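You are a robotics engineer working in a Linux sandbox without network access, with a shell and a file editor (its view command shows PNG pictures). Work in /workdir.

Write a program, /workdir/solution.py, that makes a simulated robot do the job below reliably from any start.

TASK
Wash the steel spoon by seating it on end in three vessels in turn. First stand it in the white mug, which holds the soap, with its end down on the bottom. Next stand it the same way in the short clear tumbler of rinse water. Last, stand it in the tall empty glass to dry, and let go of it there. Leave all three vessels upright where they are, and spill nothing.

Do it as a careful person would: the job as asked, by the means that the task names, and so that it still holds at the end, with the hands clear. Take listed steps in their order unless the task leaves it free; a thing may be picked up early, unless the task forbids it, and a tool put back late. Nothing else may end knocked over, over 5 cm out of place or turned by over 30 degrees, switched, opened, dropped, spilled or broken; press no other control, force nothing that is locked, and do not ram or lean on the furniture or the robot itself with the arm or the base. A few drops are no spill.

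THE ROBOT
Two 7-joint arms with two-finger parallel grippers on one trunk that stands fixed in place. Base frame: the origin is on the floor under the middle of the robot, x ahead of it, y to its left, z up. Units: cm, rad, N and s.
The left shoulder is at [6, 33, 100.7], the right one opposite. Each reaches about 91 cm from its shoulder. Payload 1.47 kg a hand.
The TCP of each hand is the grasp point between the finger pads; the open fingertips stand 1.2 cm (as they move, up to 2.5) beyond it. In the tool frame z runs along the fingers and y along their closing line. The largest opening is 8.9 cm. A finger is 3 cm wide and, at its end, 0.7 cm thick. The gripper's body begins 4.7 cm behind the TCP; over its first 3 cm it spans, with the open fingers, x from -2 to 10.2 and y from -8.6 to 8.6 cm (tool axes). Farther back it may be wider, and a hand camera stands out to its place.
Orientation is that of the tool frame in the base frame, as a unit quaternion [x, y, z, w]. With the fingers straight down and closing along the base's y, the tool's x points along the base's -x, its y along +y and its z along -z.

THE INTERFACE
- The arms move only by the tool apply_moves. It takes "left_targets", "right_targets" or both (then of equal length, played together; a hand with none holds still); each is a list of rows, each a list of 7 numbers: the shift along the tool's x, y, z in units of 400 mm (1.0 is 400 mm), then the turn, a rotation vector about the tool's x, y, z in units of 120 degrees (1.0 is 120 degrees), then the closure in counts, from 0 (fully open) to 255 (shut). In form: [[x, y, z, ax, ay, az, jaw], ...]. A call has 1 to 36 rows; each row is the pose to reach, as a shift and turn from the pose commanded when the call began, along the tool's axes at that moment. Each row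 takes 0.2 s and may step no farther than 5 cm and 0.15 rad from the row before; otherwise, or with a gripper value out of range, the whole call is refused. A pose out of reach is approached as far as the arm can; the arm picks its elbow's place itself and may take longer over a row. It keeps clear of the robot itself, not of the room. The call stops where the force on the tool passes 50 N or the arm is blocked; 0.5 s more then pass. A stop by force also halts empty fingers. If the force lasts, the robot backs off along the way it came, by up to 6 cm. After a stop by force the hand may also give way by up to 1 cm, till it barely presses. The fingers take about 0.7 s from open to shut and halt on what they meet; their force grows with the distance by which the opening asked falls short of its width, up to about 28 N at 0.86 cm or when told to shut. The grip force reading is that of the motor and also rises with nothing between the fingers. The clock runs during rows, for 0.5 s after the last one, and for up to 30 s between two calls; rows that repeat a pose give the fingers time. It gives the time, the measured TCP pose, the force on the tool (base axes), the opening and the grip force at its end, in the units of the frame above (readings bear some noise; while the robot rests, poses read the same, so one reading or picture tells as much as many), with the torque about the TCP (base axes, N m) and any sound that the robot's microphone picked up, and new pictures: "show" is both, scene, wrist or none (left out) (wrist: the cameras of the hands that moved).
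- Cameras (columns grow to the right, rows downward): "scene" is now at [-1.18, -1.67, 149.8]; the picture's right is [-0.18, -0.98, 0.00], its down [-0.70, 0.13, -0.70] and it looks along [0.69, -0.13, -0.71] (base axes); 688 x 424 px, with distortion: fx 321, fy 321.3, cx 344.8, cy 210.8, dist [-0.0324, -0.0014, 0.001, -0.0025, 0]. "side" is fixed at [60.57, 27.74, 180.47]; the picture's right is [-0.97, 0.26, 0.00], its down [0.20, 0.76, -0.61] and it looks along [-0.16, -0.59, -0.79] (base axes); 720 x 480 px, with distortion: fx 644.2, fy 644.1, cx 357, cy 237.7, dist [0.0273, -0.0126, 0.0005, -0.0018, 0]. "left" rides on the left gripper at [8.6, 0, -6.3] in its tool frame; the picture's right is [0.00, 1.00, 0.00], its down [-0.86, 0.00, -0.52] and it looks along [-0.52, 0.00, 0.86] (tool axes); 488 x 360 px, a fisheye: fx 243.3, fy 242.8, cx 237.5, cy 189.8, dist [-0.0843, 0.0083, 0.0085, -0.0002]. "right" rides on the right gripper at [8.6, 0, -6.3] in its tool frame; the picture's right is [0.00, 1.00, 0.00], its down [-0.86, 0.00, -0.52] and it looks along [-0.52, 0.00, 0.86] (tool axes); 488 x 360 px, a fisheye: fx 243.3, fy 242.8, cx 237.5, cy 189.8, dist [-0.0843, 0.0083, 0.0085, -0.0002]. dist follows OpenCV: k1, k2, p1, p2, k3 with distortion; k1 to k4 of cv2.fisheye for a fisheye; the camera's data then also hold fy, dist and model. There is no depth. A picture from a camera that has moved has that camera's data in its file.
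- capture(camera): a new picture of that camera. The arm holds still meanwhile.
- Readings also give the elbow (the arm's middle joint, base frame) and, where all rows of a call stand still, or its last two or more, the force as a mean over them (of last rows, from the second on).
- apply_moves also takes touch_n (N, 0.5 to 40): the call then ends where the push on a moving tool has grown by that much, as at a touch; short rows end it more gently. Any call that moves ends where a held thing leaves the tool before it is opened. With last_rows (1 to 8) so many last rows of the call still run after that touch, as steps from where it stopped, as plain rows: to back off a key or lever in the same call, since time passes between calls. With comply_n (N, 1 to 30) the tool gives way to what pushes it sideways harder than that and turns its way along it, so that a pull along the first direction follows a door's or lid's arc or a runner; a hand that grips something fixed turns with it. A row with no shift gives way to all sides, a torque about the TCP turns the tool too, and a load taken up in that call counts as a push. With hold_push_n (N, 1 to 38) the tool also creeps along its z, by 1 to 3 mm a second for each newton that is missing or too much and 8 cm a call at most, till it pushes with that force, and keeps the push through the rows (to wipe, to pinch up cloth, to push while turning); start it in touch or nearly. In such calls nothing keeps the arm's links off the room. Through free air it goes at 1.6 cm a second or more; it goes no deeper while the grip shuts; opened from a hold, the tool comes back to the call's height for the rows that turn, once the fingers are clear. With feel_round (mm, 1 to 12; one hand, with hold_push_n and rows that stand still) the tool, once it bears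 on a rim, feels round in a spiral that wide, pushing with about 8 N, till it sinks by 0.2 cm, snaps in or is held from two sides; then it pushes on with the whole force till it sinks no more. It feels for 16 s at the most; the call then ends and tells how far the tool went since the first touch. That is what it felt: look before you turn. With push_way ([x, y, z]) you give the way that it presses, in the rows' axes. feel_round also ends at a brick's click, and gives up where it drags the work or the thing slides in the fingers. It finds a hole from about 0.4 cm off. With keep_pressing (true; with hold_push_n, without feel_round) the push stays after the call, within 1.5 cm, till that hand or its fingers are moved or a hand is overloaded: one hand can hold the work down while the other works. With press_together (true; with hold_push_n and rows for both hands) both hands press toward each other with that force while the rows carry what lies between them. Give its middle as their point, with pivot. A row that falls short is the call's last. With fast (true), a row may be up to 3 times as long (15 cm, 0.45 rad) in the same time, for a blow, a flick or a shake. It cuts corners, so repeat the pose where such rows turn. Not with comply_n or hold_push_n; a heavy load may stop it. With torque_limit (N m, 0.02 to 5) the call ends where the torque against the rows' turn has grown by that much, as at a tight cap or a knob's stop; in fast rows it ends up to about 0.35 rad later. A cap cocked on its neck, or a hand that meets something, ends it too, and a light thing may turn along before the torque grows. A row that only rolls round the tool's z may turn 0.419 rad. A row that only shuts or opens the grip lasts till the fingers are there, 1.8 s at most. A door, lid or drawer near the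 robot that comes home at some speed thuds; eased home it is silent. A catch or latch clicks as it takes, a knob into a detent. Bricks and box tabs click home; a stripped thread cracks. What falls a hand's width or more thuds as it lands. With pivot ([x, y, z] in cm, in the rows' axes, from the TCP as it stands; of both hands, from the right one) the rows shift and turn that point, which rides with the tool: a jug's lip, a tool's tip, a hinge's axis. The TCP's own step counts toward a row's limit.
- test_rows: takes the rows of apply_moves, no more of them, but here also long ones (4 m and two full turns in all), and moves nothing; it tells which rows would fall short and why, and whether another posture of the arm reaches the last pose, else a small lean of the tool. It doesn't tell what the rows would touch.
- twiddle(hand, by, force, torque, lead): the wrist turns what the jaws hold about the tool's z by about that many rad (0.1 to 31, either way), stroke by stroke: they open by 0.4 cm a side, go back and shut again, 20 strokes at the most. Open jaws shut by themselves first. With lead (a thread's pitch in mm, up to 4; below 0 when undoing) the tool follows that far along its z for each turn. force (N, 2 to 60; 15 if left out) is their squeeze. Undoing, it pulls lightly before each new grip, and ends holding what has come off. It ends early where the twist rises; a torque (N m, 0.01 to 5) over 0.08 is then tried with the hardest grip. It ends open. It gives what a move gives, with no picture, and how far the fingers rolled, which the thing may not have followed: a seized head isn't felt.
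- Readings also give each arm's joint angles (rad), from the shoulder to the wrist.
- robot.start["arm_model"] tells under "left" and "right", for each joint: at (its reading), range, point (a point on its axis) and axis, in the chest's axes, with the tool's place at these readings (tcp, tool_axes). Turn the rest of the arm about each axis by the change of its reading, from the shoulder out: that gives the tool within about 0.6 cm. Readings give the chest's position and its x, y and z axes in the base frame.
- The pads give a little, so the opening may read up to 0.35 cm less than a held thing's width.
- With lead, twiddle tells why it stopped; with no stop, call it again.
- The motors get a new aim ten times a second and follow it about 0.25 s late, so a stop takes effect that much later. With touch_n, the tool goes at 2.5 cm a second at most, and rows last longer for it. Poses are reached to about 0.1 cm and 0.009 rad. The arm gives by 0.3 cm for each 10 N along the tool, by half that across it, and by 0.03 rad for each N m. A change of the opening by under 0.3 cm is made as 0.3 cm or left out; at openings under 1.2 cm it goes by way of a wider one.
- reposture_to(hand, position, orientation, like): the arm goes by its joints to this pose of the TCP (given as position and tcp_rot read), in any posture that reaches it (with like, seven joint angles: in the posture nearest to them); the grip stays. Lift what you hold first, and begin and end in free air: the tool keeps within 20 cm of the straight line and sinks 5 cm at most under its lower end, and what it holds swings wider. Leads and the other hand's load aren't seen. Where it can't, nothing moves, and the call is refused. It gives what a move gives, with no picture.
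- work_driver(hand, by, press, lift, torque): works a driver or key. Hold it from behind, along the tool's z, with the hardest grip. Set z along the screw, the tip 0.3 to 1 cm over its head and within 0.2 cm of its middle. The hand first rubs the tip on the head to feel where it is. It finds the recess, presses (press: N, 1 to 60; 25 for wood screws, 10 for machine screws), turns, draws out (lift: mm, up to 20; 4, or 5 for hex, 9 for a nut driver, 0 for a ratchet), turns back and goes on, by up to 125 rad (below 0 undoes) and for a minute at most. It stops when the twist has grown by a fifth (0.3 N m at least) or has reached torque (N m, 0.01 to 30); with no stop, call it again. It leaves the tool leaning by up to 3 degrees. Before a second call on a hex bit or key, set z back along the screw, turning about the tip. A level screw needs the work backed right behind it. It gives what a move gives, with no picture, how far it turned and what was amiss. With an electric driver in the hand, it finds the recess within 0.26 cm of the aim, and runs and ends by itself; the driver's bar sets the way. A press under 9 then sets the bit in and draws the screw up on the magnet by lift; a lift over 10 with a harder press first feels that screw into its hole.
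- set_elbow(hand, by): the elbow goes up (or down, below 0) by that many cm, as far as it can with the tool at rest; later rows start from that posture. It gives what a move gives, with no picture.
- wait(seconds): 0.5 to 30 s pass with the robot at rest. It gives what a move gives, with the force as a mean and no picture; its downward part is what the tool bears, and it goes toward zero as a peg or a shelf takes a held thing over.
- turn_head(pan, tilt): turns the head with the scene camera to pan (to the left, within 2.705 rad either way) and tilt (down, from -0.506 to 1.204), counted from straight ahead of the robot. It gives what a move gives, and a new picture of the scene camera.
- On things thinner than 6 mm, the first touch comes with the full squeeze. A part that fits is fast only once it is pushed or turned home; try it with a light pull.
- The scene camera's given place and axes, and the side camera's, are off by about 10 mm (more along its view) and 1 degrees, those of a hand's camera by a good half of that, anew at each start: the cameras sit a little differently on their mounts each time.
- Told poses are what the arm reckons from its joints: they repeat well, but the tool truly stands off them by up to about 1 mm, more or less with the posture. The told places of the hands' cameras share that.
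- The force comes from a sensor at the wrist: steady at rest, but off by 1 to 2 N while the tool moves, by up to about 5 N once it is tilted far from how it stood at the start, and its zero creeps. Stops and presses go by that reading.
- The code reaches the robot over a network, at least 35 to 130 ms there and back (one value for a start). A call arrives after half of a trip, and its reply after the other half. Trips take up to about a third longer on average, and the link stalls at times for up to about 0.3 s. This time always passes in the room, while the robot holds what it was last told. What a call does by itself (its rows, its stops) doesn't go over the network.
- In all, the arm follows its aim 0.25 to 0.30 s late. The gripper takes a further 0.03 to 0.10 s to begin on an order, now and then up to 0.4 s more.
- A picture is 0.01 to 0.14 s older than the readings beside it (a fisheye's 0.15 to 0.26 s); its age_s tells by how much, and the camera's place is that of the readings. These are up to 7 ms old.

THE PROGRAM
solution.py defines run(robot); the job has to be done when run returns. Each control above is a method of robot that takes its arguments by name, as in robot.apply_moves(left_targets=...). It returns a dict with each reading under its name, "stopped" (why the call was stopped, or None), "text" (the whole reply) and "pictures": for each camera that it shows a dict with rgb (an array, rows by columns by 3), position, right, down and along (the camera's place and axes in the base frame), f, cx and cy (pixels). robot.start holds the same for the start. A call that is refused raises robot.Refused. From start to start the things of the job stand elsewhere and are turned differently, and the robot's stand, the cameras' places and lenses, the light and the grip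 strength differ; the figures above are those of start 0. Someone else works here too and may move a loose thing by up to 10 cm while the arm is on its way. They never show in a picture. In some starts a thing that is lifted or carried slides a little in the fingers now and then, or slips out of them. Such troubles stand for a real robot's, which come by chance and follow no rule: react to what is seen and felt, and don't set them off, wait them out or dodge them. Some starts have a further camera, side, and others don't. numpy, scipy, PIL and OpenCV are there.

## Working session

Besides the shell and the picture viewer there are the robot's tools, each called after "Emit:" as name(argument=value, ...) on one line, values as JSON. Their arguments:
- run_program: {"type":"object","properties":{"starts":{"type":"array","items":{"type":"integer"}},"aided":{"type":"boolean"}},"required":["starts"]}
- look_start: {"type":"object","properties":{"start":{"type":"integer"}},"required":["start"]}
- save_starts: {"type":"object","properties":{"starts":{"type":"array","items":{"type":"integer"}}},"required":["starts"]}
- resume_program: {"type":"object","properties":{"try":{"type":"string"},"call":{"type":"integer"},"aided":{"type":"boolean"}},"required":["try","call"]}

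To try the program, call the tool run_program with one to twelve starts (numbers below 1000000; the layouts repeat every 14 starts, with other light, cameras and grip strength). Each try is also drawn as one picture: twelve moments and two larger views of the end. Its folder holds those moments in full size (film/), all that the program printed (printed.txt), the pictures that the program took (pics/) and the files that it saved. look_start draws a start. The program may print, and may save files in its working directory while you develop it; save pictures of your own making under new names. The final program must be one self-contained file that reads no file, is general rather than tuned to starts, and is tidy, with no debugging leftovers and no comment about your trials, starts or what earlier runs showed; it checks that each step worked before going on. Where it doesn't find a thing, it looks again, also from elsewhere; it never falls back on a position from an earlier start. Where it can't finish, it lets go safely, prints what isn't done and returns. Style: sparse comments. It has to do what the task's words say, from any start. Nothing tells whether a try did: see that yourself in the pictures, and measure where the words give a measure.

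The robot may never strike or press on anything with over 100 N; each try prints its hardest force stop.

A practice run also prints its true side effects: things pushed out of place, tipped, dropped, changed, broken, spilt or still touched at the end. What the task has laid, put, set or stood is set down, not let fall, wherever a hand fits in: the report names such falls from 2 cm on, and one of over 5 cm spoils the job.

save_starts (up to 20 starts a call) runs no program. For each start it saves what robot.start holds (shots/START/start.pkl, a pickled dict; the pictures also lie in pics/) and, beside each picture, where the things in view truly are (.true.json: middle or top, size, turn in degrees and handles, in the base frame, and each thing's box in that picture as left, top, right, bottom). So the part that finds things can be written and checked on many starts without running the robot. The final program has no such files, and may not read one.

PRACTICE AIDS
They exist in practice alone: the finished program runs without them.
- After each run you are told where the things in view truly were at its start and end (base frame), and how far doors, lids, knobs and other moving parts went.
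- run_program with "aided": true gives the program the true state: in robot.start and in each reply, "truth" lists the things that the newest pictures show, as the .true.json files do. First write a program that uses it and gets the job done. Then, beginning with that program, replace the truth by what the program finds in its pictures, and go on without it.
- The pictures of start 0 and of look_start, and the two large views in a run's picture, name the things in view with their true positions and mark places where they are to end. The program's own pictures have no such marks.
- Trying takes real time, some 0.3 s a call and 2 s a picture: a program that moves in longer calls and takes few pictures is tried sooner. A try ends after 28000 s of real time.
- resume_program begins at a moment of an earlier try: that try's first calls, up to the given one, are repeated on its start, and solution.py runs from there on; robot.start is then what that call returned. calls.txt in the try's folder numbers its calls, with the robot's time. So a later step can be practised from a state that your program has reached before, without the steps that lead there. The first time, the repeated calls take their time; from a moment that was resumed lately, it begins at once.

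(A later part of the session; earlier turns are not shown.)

```bash
cd /workdir && cat src/4_job.py; cat dev/build.sh dev/rec.py
```

```text
# ---------------------------------------------------------------- the job

# Where each hand's camera stands and what it looks at, from the counter's corner.
SURVEY = {
    "left": [((6, 30, 36), (16, 22, 0)), ((26, 32, 29), (25, 22, 0)),
             ((10, 17, 31), (14, 14, 0)), ((14, 46, 32), (20, 38, 0))],
    "right": [((6, 20, 34), (16, 20, 0)), ((25, 16, 29), (26, 17, 0)), ((15, 32, 28), (20, 30, 0))],
}
LOOKOUT = {"left": ((4, 54, 32), (18, 20, 6)), "right": ((-6, 12, 32), (18, 22, 6))}


class Robot:
    """Checked moves and pictures."""

    def __init__(self, robot):
        self.robot = robot
        self.rng = np.random.default_rng(0)
        self.arms = {name: Arm(name, robot.start) for name in ("left", "right")}
        self.errors = np.zeros((len(CAMERAS), 13))
        self.room = None
        self.last_held = None
        self.setbacks = 0

    def other(self, arm):
        return self.arms["left" if arm.name == "right" else "right"]

    def call(self, control, **arguments):
        reply = getattr(self.robot, control)(**arguments)
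        for arm in self.arms.values():
            arm.read(reply)
            if arm.spoon is not None:
                self.last_held = along_spoon(arm.tool @ arm.spoon, 14.0)
        stopped = reply["stopped"] or ""
        if stopped or control == "reposture_to" or "hold_push_n" in arguments or "out of reach" in reply["text"]:
            for arm in self.arms.values():
                if arguments.get("hand") == arm.name or arm.name + "_targets" in arguments:
                    arm.aim = arm.tool
        if "left the tool" in stopped:
            for arm in self.arms.values():
                arm.spoon = None
            raise Moved("the spoon slipped out")
        return stopped

    def view(self, name, picture):
        return View(name, picture, self.arms, self.errors)

    def look(self, *names):
        return [self.view(name, self.robot.capture(camera=name)["pictures"][name]) for name in names]

    def go(self, arm, goal):
        """Take the arm to a posture round everything that is known, planning anew if it strays."""
        for _ in range(3):
            for q in arm.strides(self.room.route(arm, goal, self.other(arm), self.rng)):
                self.reposture(arm, q)
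                if np.abs(arm.q - q).max() > 0.4:
                    break
            if np.allclose(q, goal):
                return
        raise NoWay(f"the {arm.name} arm does not keep to its way")

    def reposture(self, arm, q):
        tool = arm.frames(q)[7]
        try:
            stopped = self.call("reposture_to", hand=arm.name, position=tool[:3, 3].tolist(), like=q.tolist(),
                                orientation=Rotation.from_matrix(tool[:3, :3]).as_quat().tolist())
        except self.robot.Refused:
            stopped = self.follow(arm, arm.frames(np.linspace(arm.q, q, 25)[1:])[7], touch_n=8)
        if stopped:
            raise Trouble(f"the {arm.name} arm was stopped: {stopped}")

    def follow(self, arm, tools, **options):
        """Move the tool through a row of poses. Gives the reason of a stop."""
        changes = inv(arm.aim) @ tools
        spins = Rotation.from_matrix(changes[:, :3, :3]).as_rotvec() / np.radians(120)
        rows = [row + [arm.jaw] for row in np.hstack([changes[:, :3, 3] / 40, spins]).tolist()]
        arm.aim = tools[-1]
        return self.call("apply_moves", **{arm.name + "_targets": rows + rows[-1:]}, **options)

    def slide(self, arm, tool, step=1.5, **options):
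        change = inv(arm.aim) @ tool
        six = np.concatenate([change[:3, 3], Rotation.from_matrix(change[:3, :3]).as_rotvec()])
        count = int(np.clip(np.ceil(max(norm(six[:3]) / step, norm(six[3:]) / 0.08)), 1, 35))
        return self.follow(arm, arm.aim @ nudge(np.linspace(0, six, count + 1)[1:]), **options)

    def shift(self, arm, by, **options):
        return self.slide(arm, pose(at=by) @ arm.aim, **options)

    def sidestep(self, arm, shifts):
        """Make the first of some straight moves that the arm has room for."""
        q, reached = arm.shifted(np.tile(arm.q, (len(shifts), 1)), np.array(shifts))
        room = np.where(reached, self.room.clearance(arm, q, arm.gap, arm.spoon, self.other(arm)), -np.inf)
        if room.max() > 0:
            self.shift(arm, shifts[np.argmax(np.minimum(room, 1.0))])

    def rise(self, arm):
        centres, radii = arm.balls(arm.q, arm.gap, arm.spoon)
        lack = COUNTER + 21 - (centres[:, 2] - radii)[LINK_COUNT:].min()
        if lack > 0:
            self.sidestep(arm, [share * lack * Z for share in (1, 0.75, 0.5, 0.25)])

    def grip(self, arm, *gaps):
        jaws = [int(np.clip(round(255 * (1 - gap / OPEN)), 0, 255)) for gap in gaps]
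        arm.jaw = jaws[-1]
        self.call("apply_moves", **{arm.name + "_targets": [[0] * 6 + [jaw] for jaw in jaws + jaws[-1:]]})

    def aim_camera(self, arm, eyes, penalty, target, avoid=None):
        """Bring a hand's camera to the best of some places, looking at the target."""
        roll = turn(2, self.rng.uniform(0, 2 * np.pi, len(eyes)))
        tools = pose(axes(target - eyes, X + Y) @ roll, eyes) @ inv(SIGHT)
        q, index, cost = self.room.options(arm, tools, arm.gap, other=self.other(arm))
        if len(q) == 0:
            raise NoWay(f"no place for the {arm.name} camera")
        room = self.room.clearance(arm, q, arm.gap, other=self.other(arm))
        if avoid is not None:
            centres, radii = arm.padded(q)
            cost += crowding(np.min([ball_distance(centres[:, i], *avoid) - r for i, r in enumerate(radii)], 0) - 5)
        cost += penalty[index] + 0.3 * np.maximum(4 - room, 0)
        self.go(arm, q[np.argmin(cost + 0.3 * norm(q - arm.q, axis=1))])
        self.call("wait", seconds=0.5)

    def watch(self, arm, station, avoid=None):
        eye, target = (self.room.point(*at) for at in station)
        eye[:2] += self.rng.normal(size=2) * min(2 * self.setbacks, 5)
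        offsets = self.rng.normal(size=(500, 3)) * np.linspace(0.5, 9, 500)[:, None]
        self.aim_camera(arm, eye + offsets, 0.15 * norm(offsets, axis=1), target, avoid)

    def observe(self, arm, target, facing, avoid):
        """Look down at the target past the other arm, as nearly along `facing` as can be."""
        bearing, rise, reach = self.rng.uniform((0, 0.2, 24), (2 * np.pi, 0.9, 50), (3000, 3)).T
        rays = turn(2, bearing) @ turn(1, -rise) @ X
        eyes = target + rays * reach[:, None]
        blocked = np.maximum(5 - ball_distance(np.linspace(target, eyes, 8)[1:], *avoid).min(0), 0)
        penalty = 0.08 * np.abs(reach - 30) + 4 * (1 - np.abs(rays @ facing)) + 3 * np.abs(rise - 0.55) + blocked
        free = np.nonzero((place(inv(self.room.corner), eyes)[:, 1] > 4) & (norm(eyes - arm.shoulder, axis=1) < 78))[0]
        best = free[np.argsort(penalty[free])[:900]]
        self.aim_camera(arm, eyes[best], penalty[best], target, avoid)

    def find_room(self):
        views = [self.view(name, picture) for name, picture in self.robot.start["pictures"].items()
                 if name != "side"]
        for pan in (-0.3, 0.3, -0.8, None):
            corner, plain = find_corner(views, pose(at=(50, -30, COUNTER)), 40, np.linspace(-0.3, 0.3, 13), 0.5)
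            if plain > 0.25:
                break
            if pan is None:
                raise Trouble("the counter was not found")
            self.call("turn_head", pan=pan, tilt=0.7)
            views += self.look("scene")
        self.room = Room(corner)
        ray = self.room.point(18, 22, 8) - self.robot.start["pictures"]["scene"]["position"]
        self.call("turn_head", pan=float(np.arctan2(ray[1], ray[0])), tilt=float(np.arctan2(-ray[2], norm(ray[:2]))))


cd /workdir/dev; cat ../src/[0-9]_*.py rec.py > ../solution.py; python3 -m pyflakes ../solution.py 2>/dev/null | head


import pickle as _pk, time as _time, traceback as _tb
class _Rec:
    def __init__(s,r):
        s.r=r; s.start=r.start; s.Refused=r.Refused; s.log=[('start',{},r.start)]; s.truth={t['name']:t for t in r.start.get('truth',[])}
    def __getattr__(s,n):
        def f(**k):
            try: r=getattr(s.r,n)(**k)
            except s.r.Refused as e:
                print('REFUSED',len(s.log),n,str(e)[:300]); raise
            s.log.append((n,k,r)); s.truth.update({t['name']:t for t in r.get('truth',[])})
            if n=='reposture_to':
                d=np.array(r[k['hand']+'_joint angles'])-k['like']
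                if np.abs(d).max()>.25: print('  posture off',len(s.log)-1,d.round(2),np.round(k['like'],2))
            odd=[l for l in r['text'].split('\n') if not l.startswith(('left_','right_','chest','head','time','taken','stops so far')) and 'joints allow' not in l and 'as much as was asked' not in l]
            if odd: print('  !',len(s.log)-1,n,r.get('time'),odd)
            return r
        return f
_run=run
_REC=None
def dbg(*a):
    print('[%d]'%(len(_REC.log)-1),*[np.round(x,2) if isinstance(x,(np.ndarray,float,np.floating)) else x for x in a])
def note(tag,**k): _REC.notes.append((len(_REC.log)-1,tag,k))
def run(robot):
    global _REC
    np.set_printoptions(suppress=True,linewidth=200)
    _REC=r=_Rec(robot); r.notes=[]; t=_time.time(); c=_time.process_time()
    import io,contextlib
    buf=io.StringIO()
    try:
        with contextlib.redirect_stdout(buf): _run(r)
    finally:
        _pk.dump((r.log,r.notes),open('log.pkl','wb')); open('out.txt','w').write(buf.getvalue())
        print('\n'.join(l[:200] for l in buf.getvalue().split('\n') if l and not l.startswith('['))[-900:]); print('real %.0f cpu %.0f'%(_time.time()-t,_time.process_time()-c))
```

```bash
cd /workdir && cat src/5_wash.py
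```

```text
class Washer(Robot):
    """The steps of the job."""

    def __init__(self, robot):
        super().__init__(robot)
        self.todo = list(VESSELS)
        self.lying = None
        self.standing = None

    @property
    def holder(self):
        return next((arm for arm in self.arms.values() if arm.spoon is not None), None)

    # looking

    def survey(self):
        """Look over the counter with the free hands, and find what stands and lies on it."""
        room, views = self.room, []
        for arm in sorted(self.arms.values(), key=lambda arm: arm.tool[2, 3]):
            for station in SURVEY[arm.name] + [LOOKOUT[arm.name]] if arm.spoon is None else ():
                with suppress(NoWay):
                    self.watch(arm, station)
                    views += self.look(arm.name)
        views += self.look("scene")
        note("survey", count=len(views))
        if not room.clutter:
            calibrate(views, self.errors, room.corner)
            room.corner, _ = find_corner(views[:-1], room.corner, 5, np.linspace(-0.08, 0.08, 17), 0.25)
            room.clutter = find_clutter(views, room.corner)
        room.vessels = find_vessels(views, room.corner)
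        dbg("room", room.corner[:2, 3], room.corner[1, 0], *room.vessels.values())
        if self.holder is None:
            self.find_spoon(views)
        room.surveyed = True

    def find_spoon(self, views):
        """Look on the counter, then in the vessel near which it was last held. A loose spoon is washed anew."""
        self.lying, plain = find_lying(views, self.room, self.rng)
        dbg("spoon", plain, along_spoon(self.lying, 9.45), self.lying[:3, 0], self.lying[2, 2])
        self.standing = name = None
        if plain < 0.3 and self.last_held is not None:
            name, at = min(self.room.vessels.items(), key=lambda item: norm(item[1] - self.last_held[:2]))
            spoon, plain = find_standing(still(views), at, VESSELS[name], self.rng)
            dbg("in vessel", name, plain, along_spoon(spoon, 9.45), spoon[:3, 0])
            self.standing = name, spoon
        if plain < (0.23 if self.standing else 0.3):
            raise Trouble("the spoon was not found")
        self.todo = [] if self.todo == [name] else list(VESSELS)

    def lose_track(self):
        for arm in self.arms.values() if self.room.surveyed else ():
            self.rise(arm)
        self.room.surveyed = False

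    def spoon_still_there(self):
        before = self.lying
        self.lying, plain = fit_lying(self.look(*CAMERAS), before, self.rng, 3)
        dbg("still there", plain, apart(before, self.lying))
        note("lying", old=before)
        return plain > 0.25 and apart(before, self.lying) < 1.2

    def find_rim(self, name, views, near):
        at, plain = fit_ring(views, near, VESSELS[name].rim, VESSELS[name].height, 1.5)
        dbg("rim", plain, at - near)
        return at if plain > 0.3 else None

    def see_held(self, arm):
        """Measure the spoon in the hand, from pictures on both sides of a small move."""
        spoon, home = arm.tool @ arm.spoon, arm.aim
        sight = along_spoon(spoon, 9.0) - (self.other(arm).tool @ HAND_CAMERA)[:3, 3]
        across = 3.5 * unit(np.cross(sight, spoon[:3, 0]))
        self.sidestep(arm, [Z + across, Z - across, 3 * Z + across, 3 * Z - across, 2 * Z])
        aside, firsts = arm.tool, self.look(*CAMERAS)
        self.slide(arm, home)
        seconds, shots = self.look(*CAMERAS), []
        self.check_hold(arm)
        for first, second in zip(firsts, seconds):
            edges = (first.edges, second.edges) if first.name == arm.name else (changes(first, second),) * 2
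            shots += zip((first, second), edges, (aside, arm.tool))
        fits = [fit_held(shots, arm.spoon, self.rng, width, quarters * np.pi / 2)
                for width, quarters in ((1, 0), (2.5, 0), (1.5, 1), (1.5, 2), (1.5, 3))]
        dbg("rolls", np.array([fit[1] for fit in fits]))
        held, plain = max(fits, key=lambda fit: fit[1])
        note("held", arm=arm.name, spoon=arm.spoon, fit=held)
        dbg("held", plain, apart(held, arm.spoon), place(inv(held), 0.8 * Z[None])[0], arm.gap)
        if plain < 0.27:
            raise Trouble("the spoon was not seen in the hand")
        before, arm.spoon = arm.spoon, held
        if apart(before, held) > 2.5 or before[:3, 2] @ held[:3, 2] < 0.85:
            raise Trouble("the spoon has shifted in the fingers")
        return firsts + seconds

    def check_glass(self, arm, befores):
        """Take the hand away, and compare the glass with how the other cameras saw it empty."""
        near, watcher = self.room.vessels[LAST], self.other(arm)
        sight = np.linspace((watcher.tool @ HAND_CAMERA)[:3, 3], (*near, COUNTER + 12), 8)
        with suppress(NoWay):
            self.watch(arm, LOOKOUT[arm.name], (sight, np.full(len(sight), 3)))
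        views, befores = self.look("scene", watcher.name), {view.name: view for view in befores}
        shots = [(view, changes(befores[view.name], view), np.eye(4)) for view in views]
        at = self.find_rim(LAST, views, near)
        plain = 0 if at is None else find_standing(shots, at, VESSELS[LAST], self.rng)[1]
        dbg("standing", plain)
        note("standing", watcher=watcher.name, at=near)
        if plain < 0.2:
            raise Moved(f"the spoon is not seen standing in the {LAST}")

    # choosing

    def dip_options(self, arm, name, grip, other=None):
        """The best spoon pose in a vessel, the posture above it and the cost."""
        vessel = VESSELS[name]
        spoons, lean = stood(self.room.vessels[name], vessel)
        gap = RELEASE_GAP if name == LAST else 0.5
        q, index, cost = self.room.options(arm, spoons @ grip, gap, Z * hover(vessel), other=other)
        if len(q) == 0:
            return None, None, np.inf
        best = np.argmin(cost + lean[index])
        return spoons[index[best]], q[best], cost[best] + lean[index[best]]

    def dipping_grips(self):
        """The grips on the handle's end with which each arm serves all vessels, and their costs."""
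        grips = {name: [] for name in self.arms}
        for arm, slant, camera in product(self.arms.values(), (20, 30, 40, 50), (-1, 1)):
            pair = [flat_grip(2.2, np.radians(slant), side, camera) for side in (-1, 1)]
            cost = max(self.dip_options(arm, name, pair[0])[2] for name in self.todo)
            if np.isfinite(cost):
                grips[arm.name] += [(grip, cost + 0.015 * (50 - slant) + 1.0 * (camera < 0)) for grip in pair]
        if not any(grips.values()):
            raise Trouble("neither arm reaches all vessels")
        return grips

    @staticmethod
    def onward_cost(held, grips):
        return min([cost + crowding(grip_room(held, grip)) for grip, cost in grips], default=np.inf)

    def pick_plan(self, lying, grips):
        """The cost of the best grip on a lying spoon, its arm, its tool pose and the posture above it."""
        picks = list(product((7.5, 8.5, 9.5, 10.5), np.radians([-32, -22, -11, 0, 11, 22, 32]), (-1, 1)))
        tools = level(lying) @ np.array([edge_grip(*pick) for pick in picks])
        held = inv(lying) @ tools
        plans = [(np.inf, None, None, None)]
        for arm in self.arms.values():
            q, index, cost = self.room.options(arm, tools, PICKING_GAP, 8 * Z)
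            least, which = cheapest(index, cost, len(tools))
            for i in np.nonzero(np.isfinite(least))[0]:
                onward = self.onward_cost(held[i], grips[self.other(arm).name])
                if onward > 5:
                    onward = min(onward, 5 + 3 * (not grips[arm.name]) + self.onward_cost(held[i], BETWEEN_GRIPS))
                total = least[i] + onward + 0.4 * abs(picks[i][0] - 10) + 5 * picks[i][1] ** 2
                plans.append((total, arm, tools[i], q[which[i]]))
        return min(plans, key=lambda plan: plan[0])

    def pull_plan(self, grips):
        """How a shut hand, its tip in the bowl, can draw the spoon to where it can be picked up."""
        yaw, lean, roll = self.rng.uniform(0, (2 * np.pi, 0.9, 2 * np.pi), (600, 3)).T
        rots = turn(2, yaw) @ turn(1, np.pi - lean) @ turn(2, roll)
        tips = FINGERTIP * Z - np.clip(rots[:, 2] / 0.3, -1, 1) * (1.5, 0.7, 0)
        tools = pose(rots, along_spoon(self.lying, 15.6) - np.einsum("nij,nj->ni", rots, tips))
        above = [(arm, *self.room.options(arm, tools, 0, 8 * Z)) for arm in self.arms.values()]
        plans = [(np.inf, None, None, None, None)]
        for length, bearing in product((4, 7, 11), np.arange(12) * np.pi / 6):
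            pull, hands = length * turn(2, bearing) @ X, []
            leeway = [self.room.leeway(pose(at=share * pull) @ self.lying).min() for share in np.linspace(0, 1, 5)]
            for arm, q, index, cost in above if min(leeway[1:]) > min(leeway[0], 0.5) else ():
                for shift in (pull / 2 - 8 * Z, pull - 8 * Z, pull) if len(q) else ():
                    there, reached = arm.shifted(q, shift)
                    cost = cost + crowding(np.where(reached, self.room.clearance(arm, there, 0), -1)) / 3
                hands += [(cost[k], arm, tools[index[k]], q[k], pull) for k in np.argsort(cost)[:1] if cost[k] < 30]
            if hands:
                cost, *hand = min(hands, key=lambda plan: plan[0])
                plans.append((cost + 0.1 * length + self.pick_plan(pose(at=pull) @ self.lying, grips)[0], *hand))
        return min(plans, key=lambda plan: plan[0])

    def meeting(self, giver, grips, effort):
        """A grip for the other hand, and postures in which both meet above the counter."""
        taker, count = self.other(giver), 1500
        grips = [(grip, cost + crowding(grip_room(inv(giver.spoon), grip))) for grip, cost in grips]
        grips = sorted((g for g in grips if g[1] < 50), key=lambda g: g[1])[:4 * effort]
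        middle = self.rng.uniform((9, 10, 9), (28, 36, 26), (count, 3))
        rots = Rotation.random(count, self.rng).as_matrix()
        spoons = pose(rots, place(self.room.corner, middle) - rots @ spoon_point(10.0))
        tools = spoons @ inv(giver.spoon)
        q, index, cost = self.room.options(giver, tools, PASSING_GAP, spoon=giver.spoon)
        least, which = cheapest(index, cost, count)
        to_vessel = norm(place(self.room.corner, middle)[:, None, :2] - list(self.room.vessels.values()), axis=2)
        least += 0.06 * middle[:, 2] + 0.1 * np.maximum(11 - to_vessel.min(1), 0)
        least += 0.08 * np.maximum(16 - middle[:, 0], 0) + 0.4 * tools[:, 2, 2]
        top = np.argsort(least)[:min(150 * effort, np.isfinite(least).sum())]
        plans = []
        for grip, extra in grips if len(top) else []:
            reach = spoons[top] @ grip
            q_taker, index, cost = self.room.options(taker, reach, PASSING_GAP, -STANDOFF * reach[:, :3, 2])
            cost += least[top][index] + extra
            plans += [(cost[k], grip, q[which[top[index[k]]]], q_taker[k]) for k in np.argsort(cost)[:150]]
        if not plans:
            return None
        cost, grip, q_giver, q_taker = (np.array(column) for column in zip(*plans))
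        gone, leaves = giver.shifted(q_giver, -STANDOFF * giver.frames(q_giver)[7][:, :3, 2])
        near, _ = taker.shifted(q_taker, STANDOFF * taker.frames(q_taker)[7][:, :3, 2])
        room = self.room.clearance(giver, gone, PASSING_GAP)
        for first, second in ((q_giver, q_taker), (q_giver, near), (gone, near)):
            room = np.minimum(room, arm_room(giver.balls(first, PASSING_GAP), taker.balls(second, PASSING_GAP)))
        cost += crowding(np.where(leaves, room, -1))
        best = np.argmin(cost)
        dbg("meeting", cost[best], place(inv(self.room.corner) @ giver.frames(q_giver[best])[7] @ giver.spoon, spoon_point(np.array([0, 18.9]))).ravel())
        return (grip[best], q_giver[best], q_taker[best]) if cost[best] < 50 else None

    # doing

    def check_hold(self, arm):
        if arm.gap < 0.06:
            arm.spoon = None
            raise Moved("the fingers are empty")

    def approach(self, arm, q, gap):
        self.make_way(self.other(arm), arm, q)
        self.grip(arm, gap)
        self.go(arm, q)

    def touch_down(self, arm, tool):
        """Come down on a tool pose until something is felt. Gives the height above it."""
        self.slide(arm, pose(at=8 * Z) @ tool)
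        if not self.slide(arm, pose(at=0.8 * Z) @ tool, step=0.5, touch_n=4):
            self.slide(arm, pose(at=-0.9 * Z) @ tool, step=0.08, touch_n=2.5)
        dbg("touched", arm.tool[2, 3] - tool[2, 3])
        return arm.tool[2, 3] - tool[2, 3]

    def pull_clear(self, grips):
        cost, arm, tool, q, pull = self.pull_plan(grips)
        if cost > 50:
            raise Moved("no hand can get at the spoon")
        dbg("pull", cost, arm.name, pull, tool[:3, 2])
        self.approach(arm, q, 0.3)
        if not self.spoon_still_there():
            raise Moved("the spoon is no longer where it lay")
        if self.touch_down(arm, tool) < 1.0:
            press = {"hold_push_n": 5, "push_way": (-arm.aim[2, :3]).tolist()}
            self.follow(arm, pose(at=np.outer(np.linspace(-0.3, 1, 35).clip(0), pull)) @ arm.aim, **press)
        self.shift(arm, 8 * Z, step=0.6)
        self.lose_track()

    def pick_up(self):
        grips = self.dipping_grips()
        cost, arm, tool, q = self.pick_plan(self.lying, grips)
        if cost > 12:
            return self.pull_clear(grips)
        dbg("picker", cost, arm.name, (inv(self.lying) @ tool)[:3, 2:].T.ravel())
        self.approach(arm, q, PICKING_GAP)
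        grip = inv(level(self.lying)) @ tool
        if not self.spoon_still_there():
            raise Moved("the spoon is no longer where it lay")
        tool = level(self.lying) @ grip
        if self.touch_down(arm, tool) < 0.4 and self.spoon_still_there():
            self.shift(arm, 0.06 * Z)
            self.grip(arm, 0)
            if 0.2 < arm.gap < 1.8:
                arm.spoon = inv(arm.tool) @ self.lying
            else:
                self.grip(arm, PICKING_GAP)
        dbg("gap", arm.gap)
        self.slide(arm, pose(at=8 * Z) @ tool, step=0.6)
        if arm.spoon is None:
            raise Moved("the fingers did not get the spoon")
        self.check_hold(arm)

    def pinch(self, arm, tool, touch_n):
        """Come up to a tool pose along the fingers and shut them, or back off if they find nothing."""
        self.slide(arm, tool @ pose(at=-5 * Z))
        if not self.slide(arm, tool, step=0.5, touch_n=touch_n):
            self.grip(arm, 1.5, 0)
        dbg("taken", arm.gap, self.other(arm).gap, arm.force, (inv(tool) @ arm.tool)[:3, 3])
        if not 0.06 < arm.gap < 1.8:
            self.grip(arm, PASSING_GAP)
            self.shift(arm, -STANDOFF * arm.tool[:3, 2])
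            raise Moved(f"the {arm.name} hand missed the spoon")

    def take_out(self, name, spoon):
        """Lift the spoon out of a vessel. It may roll a little as the fingers shut."""
        plans = [(np.inf, None, None, None, None)]
        spoons = spoon @ SPOON_AXIS @ pose(turn(0, np.array([0, -0.3, 0.3, -0.6, 0.6]))) @ inv(SPOON_AXIS)
        lift = hover(VESSELS[name]) * Z
        for hand, grips in self.dipping_grips().items():
            arm = self.arms[hand]
            for grip, extra in grips + END_GRIPS:
                tools = spoons @ grip
                q, index, cost = self.room.options(arm, tools, PASSING_GAP, -STANDOFF * tools[:, :3, 2])
                lifted, reached = arm.shifted(q, STANDOFF * tools[index, :3, 2] + lift)
                cost += extra + 0.4 * index + crowding(np.where(reached, self.room.clearance(arm, lifted, 0), -1))
                plans += [(cost[k], arm, grip, tools[index[k]], q[k]) for k in np.argsort(cost)[:1]]
        cost, arm, grip, tool, q = min(plans, key=lambda plan: plan[0])
        if cost > 50:
            raise Moved(f"no hand can get at the spoon in the {name}")
        dbg("take out", cost, arm.name, tool[:3, 2])
        self.room.clutter.append((*along_spoon(spoon, 3.0)[:2], 2.5, 0, 20))
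        try:
            self.approach(arm, q, PASSING_GAP)
        finally:
            self.room.clutter.pop()
        if self.find_rim(name, self.look(*CAMERAS), self.room.vessels[name]) is None:
            raise Moved(f"the {name} is no longer where it stood")
        self.pinch(arm, tool, 2)
        arm.spoon = inv(grip)
        self.shift(arm, lift, step=0.5)
        self.check_hold(arm)

    def hand_over(self, giver, grip, q_giver, q_taker):
        taker = self.other(giver)
        self.grip(taker, PASSING_GAP)
        self.make_way(taker, giver, q_giver)
        self.go(giver, q_giver)
        self.go(taker, q_taker)
        self.see_held(giver)
        if grip_room(inv(giver.spoon), grip) < -0.3:
            raise Trouble("the spoon has shifted in the fingers")
        self.pinch(taker, giver.tool @ giver.spoon @ grip, 4)
        taker.spoon, giver.spoon = inv(taker.tool) @ giver.tool @ giver.spoon, None
        self.grip(giver, PASSING_GAP - 0.8)
        self.shift(giver, -STANDOFF * giver.tool[:3, 2], step=1.0)
        self.check_hold(taker)

    def regrip(self):
        """Pass the spoon on: to a grip for dipping if there is one, else to a grip in between."""
        giver, grips = self.holder, self.dipping_grips()
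        between = [(grip, cost + min(self.onward_cost(grip, grips[giver.name]), 20)) for grip, cost in BETWEEN_GRIPS]
        for choice, effort in product((grips[self.other(giver).name], between), (1, 4)):
            plan = self.meeting(giver, choice, effort)
            if plan:
                return self.hand_over(giver, *plan)
        raise Trouble("the hands cannot meet")

    def make_way(self, arm, mover, goal):
        """Send an arm to where it watches the counter, if it is near the other's goal."""
        centres, radii = arm.balls(arm.q, arm.gap)
        if (ball_distance(centres, *mover.balls(goal, mover.gap, mover.spoon)) - radii).min() < 7:
            self.watch(arm, LOOKOUT[arm.name], mover.padded(goal))

    def dip(self, name):
        """Lower the spoon into a vessel until its tip bears on the bottom."""
        arm, vessel = self.holder, VESSELS[name]
        spoon, q, _ = self.dip_options(arm, name, inv(arm.spoon))
        dbg("dip", name, _, arm.name, q)
        way = (q, arm.shifted(q[None], -hover(vessel) * Z)[0][0])
        swept = [np.concatenate(part) for part in zip(*(arm.padded(posture) for posture in way))]
        self.observe(self.other(arm), along_spoon(spoon, 14.0) + hover(vessel) * Z, spoon[:3, 2], swept)
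        self.go(arm, q)
        views = self.see_held(arm)
        at = self.find_rim(name, views, self.room.vessels[name])
        if at is None:
            raise Moved(f"the {name} is no longer where it stood")
        tool = pose(at=(*(at - self.room.vessels[name]), 0)) @ spoon @ inv(arm.spoon)
        self.room.vessels[name] = at
        above = pose(at=hover(vessel) * Z) @ tool
        self.slide(arm, above)
        touched = (self.slide(arm, pose(at=1.5 * Z) @ tool, step=0.45, touch_n=2.0)
                   or self.slide(arm, pose(at=-1.5 * Z) @ tool, step=0.12, touch_n=1.5))
        dbg("bottom", arm.tool[2, 3] - tool[2, 3], touched[:20], arm.force)
        seated = touched and -0.7 < arm.tool[2, 3] - tool[2, 3] < 0.7
        if seated:
            self.call("wait", seconds=2.0)
            self.check_hold(arm)
            seated = self.find_rim(name, self.look(*CAMERAS), at) is not None
            note("bottom", arm=arm.name, spoon=arm.spoon)
        if seated and name == LAST:
            self.let_go(arm)
            self.check_glass(arm, views)
        else:
            self.slide(arm, above, step=1.0)
        if not seated:
            raise Trouble(f"the spoon did not come to stand on the bottom of the {name}")
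        self.todo.remove(name)

    def let_go(self, arm):
        arm.spoon = None
        self.grip(arm, *np.linspace(0.8, RELEASE_GAP, 8))
        self.shift(arm, 4 * Z - 3 * arm.tool[:3, 2], step=0.5)
        self.sidestep(arm, [6 * Z, 3 * Z])
        self.lose_track()

    def put_down(self, arm):
        """Set the spoon on a free part of the counter, as flat as the grip allows."""
        x, y, yaw, dip, roll = self.rng.uniform((12, 10, 0, 0, 0), (34, 38, 2 * np.pi, 0.7, 2 * np.pi), (3000, 5)).T
        rots = turn(2, yaw) @ turn(1, dip) @ turn(0, roll)
        spots = place(self.room.corner, np.column_stack([x, y, np.full_like(x, 3.5)]))
        tools = pose(rots, spots - rots @ spoon_point(16.5)) @ inv(arm.spoon)
        q, index, cost = self.room.options(arm, tools, RELEASE_GAP, spoon=arm.spoon)
        if len(q) == 0:
            raise NoWay("no place to put the spoon down")
        cost += (10 * dip + 1 - np.cos(roll) + 2 * tools[:, 2, 2] + self.room.exposure(tools[:, :3, 3]))[index]
        self.make_way(self.other(arm), arm, q[np.argmin(cost)])
        self.go(arm, q[np.argmin(cost)])
        self.shift(arm, -8 * Z, step=0.25, touch_n=2.0)
        self.let_go(arm)

    def fit_to_dip(self, arm):
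        """Whether the pads hold the handle's end, and enough of it for the ways still to go."""
        s = np.arange(0, SPOON_LENGTH, 0.1)
        x, _, z = place(arm.spoon, spoon_point(s)).T
        pinched = s[(np.abs(x) < 1.5) & (z > -2) & (z < FINGERTIP)]
        return (0.1 * len(pinched) > 0.6 + 0.7 * len(self.todo) and pinched[0] < 2.5
                and self.dip_options(arm, self.todo[0], inv(arm.spoon))[0] is not None)

    def advance(self):
        arm = self.holder
        if not self.room.surveyed:
            self.survey()
        elif arm is None and self.standing:
            self.take_out(*self.standing)
        elif arm is None:
            self.pick_up()
        elif self.setbacks >= 4:
            self.put_down(arm)
        elif self.fit_to_dip(arm):
            self.dip(self.todo[0])
        else:
            self.regrip()

    def wash(self):
        for _ in range(36):
            if not self.todo or self.setbacks > 5:
                break
            try:
                self.advance()
                self.setbacks = 0
            except (Trouble, self.robot.Refused) as trouble:
                print(f"Setback: {trouble}.")
                self.setbacks += 1
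                if isinstance(trouble, Moved):
                    with suppress(Trouble):
                        self.lose_track()

    def withdraw(self):
        """Free the hands and take them clear."""
        for _ in range(3):
            if self.holder:
                with suppress(Trouble):
                    self.put_down(self.holder)
        self.lose_track()
        for arm in self.arms.values():
            with suppress(Trouble):
                self.watch(arm, LOOKOUT[arm.name])


def run(robot):
    washer = Washer(robot)
    try:
        washer.find_room()
        washer.wash()
        washer.withdraw()
    except (Trouble, robot.Refused) as trouble:
        print(f"Stopped: {trouble}.")
    for name in washer.todo:
        print(f"Not done: standing the spoon in the {name}.")
```

```bash
cd /workdir/dev && cat dry.py
```

```text
# kinematic stand-in, to catch plain errors before a real try
import sys; from common import *
src=open('../solution.py').read(); exec(src[:src.index('import pickle as _pk')])
def dbg(*a): print(*[np.round(x,2) if isinstance(x,(np.ndarray,float,np.floating)) else x for x in a])
def note(*a,**k): pass
np.set_printoptions(suppress=True,linewidth=200)
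class Sim:
    class Refused(Exception): pass
    def __init__(s,i):
        s.start=start(i); s.r=dict(s.start); s.truth=truth(i); s.A={h:Arm(h,s.start) for h in ('left','right')}; s.n=0
    def put(s,h,q):
        T=s.A[h].frames(np.array(q))[7]; s.r.update({h+'_joint angles':list(q),h+'_position':T[:3,3],h+'_tcp_rot':Rotation.from_matrix(T[:3,:3]).as_quat(),'stopped':None}); s.A[h].read(s.r); s.n+=1
    def reposture_to(s,hand,like,**k): s.put(hand,like); return s.r
    def wait(s,**k): s.r['stopped']=None; return s.r
    turn_head=wait
    def capture(s,camera): return s.start
    def apply_moves(s,touch_n=None,**k):
        (key,rows),=k.items(); h=key.split('_')[0]; a=s.A[h]; row=np.array(rows[-1],float); stop=touch_n in (1.5,2.5)
        T=a.tool@nudge(np.r_[row[:3]*40,row[3:6]*np.radians(120)]*(.5 if stop else 1))
        q,ok=a.shifted(a.q[None],T[:3,3]-a.tool[:3,3]); s.put(h,q[0]); s.r[h+'_finger_gap']=max(.3,8.9*(1-row[6]/255)); s.r['stopped']='touch' if stop else None
        if not ok[0]: print('SHORT',q)
        return s.r
def _survey(s):
    R=s.room
    for h in ('left','right'):
        for st in SURVEY[h]+[LOOKOUT[h]]: s.watch(s.arms[h],st)
    print('corner err',R.corner[:2,3]-off(i)[:2]-[42,-38],R.corner[1,0].round(2)); R.corner=pose(at=off(i)+[42,-38,91.5]); T=s.robot.truth
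    for n in VESSELS:
        a=np.radians(T[n]['yaw']); R.vessels[n]=np.array(T[n]['centre'][:2])-(n=='mug')*1.85*np.array([np.cos(a),np.sin(a)])
    R.clutter=[(*R.point(x,y,0)[:2],*p) for x,y in ((13.2,57),(38.8,54.3)) for p in PAN]+[(*R.point(39.2,10,0)[:2],*BOTTLE)]
    s.lying=pose(turn(2,np.radians(T['spoon']['yaw'])),[*T['spoon']['centre'][:2],91.5])@pose(at=(-9.45,0,0)); R.surveyed=True
Washer.survey=_survey; Washer.look=lambda *a:[]; Washer.spoon_still_there=lambda s:True; Washer.see_held=lambda *a:[]; Washer.find_rim=lambda s,n,v,near:near
Washer.check_glass=lambda *a:0
import time
for i in map(int,sys.argv[1:]):
    t=time.time(); S=Sim(i); print('=====',i); run(S); print(S.n,time.time()-t)
```

```bash
cd /workdir/dev && sh build.sh && timeout 550 python3 dry.py 4 3 2>&1 | cut -c1-200
```

```text
===== 4
corner err [-1.25  0.25] 0.0
picker 7.68 right [ 0.19  0.   -0.98  8.83  0.    2.74]
touched -0.05
gap 0.3
meeting 4.68 [20.51 35.05 26.91 17.74 18.79 17.65]
taken 0.3 0.3 [0. 0. 0.] [-0.  0. -0.]
meeting 4.53 [12.36  9.57 24.63 16.18 17.63  7.94]
taken 0.3 0.3 [0. 0. 0.] [0. 0. 0.]
dip mug 0.27 right [ 2.05  0.41 -2.13  1.73 -0.31  1.38 -1.87]
bottom -0.0 touch [0. 0. 0.]
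dip tumbler 0.16 right [ 2.38  0.38 -1.85  1.57 -0.34  1.65 -1.59]
bottom -0.0 touch [0. 0. 0.]
dip tall glass 1.88 right [ 1.95  0.02 -1.88  1.47 -0.38  1.1  -2.45]
bottom 0.0 touch [0. 0. 0.]
120 22.56025266647339
===== 3
corner err [-2.75 -0.25] 0.0
picker 6.83 left [-0.53 -0.   -0.85 10.55  0.    2.91]
touched -0.05
gap 0.3
meeting 6.65 [10.77 27.29 13.24 21.02 34.97 27.16]
taken 0.3 0.3 [0. 0. 0.] [-0. -0.  0.]
dip mug 0.78 right [ 1.49  0.67 -1.22  1.33 -0.58  1.14 -1.68]
bottom -0.0 touch [0. 0. 0.]
dip tumbler 0.11 right [ 1.53  0.69 -1.07  1.24 -0.54  0.84 -1.81]
bottom -0.0 touch [0. 0. 0.]
dip tall glass 2.55 right [ 0.93  0.79 -0.84  0.95 -0.28  0.35 -2.25]
bottom -0.0 touch [0. 0. 0.]
111 17.05987572669983
```

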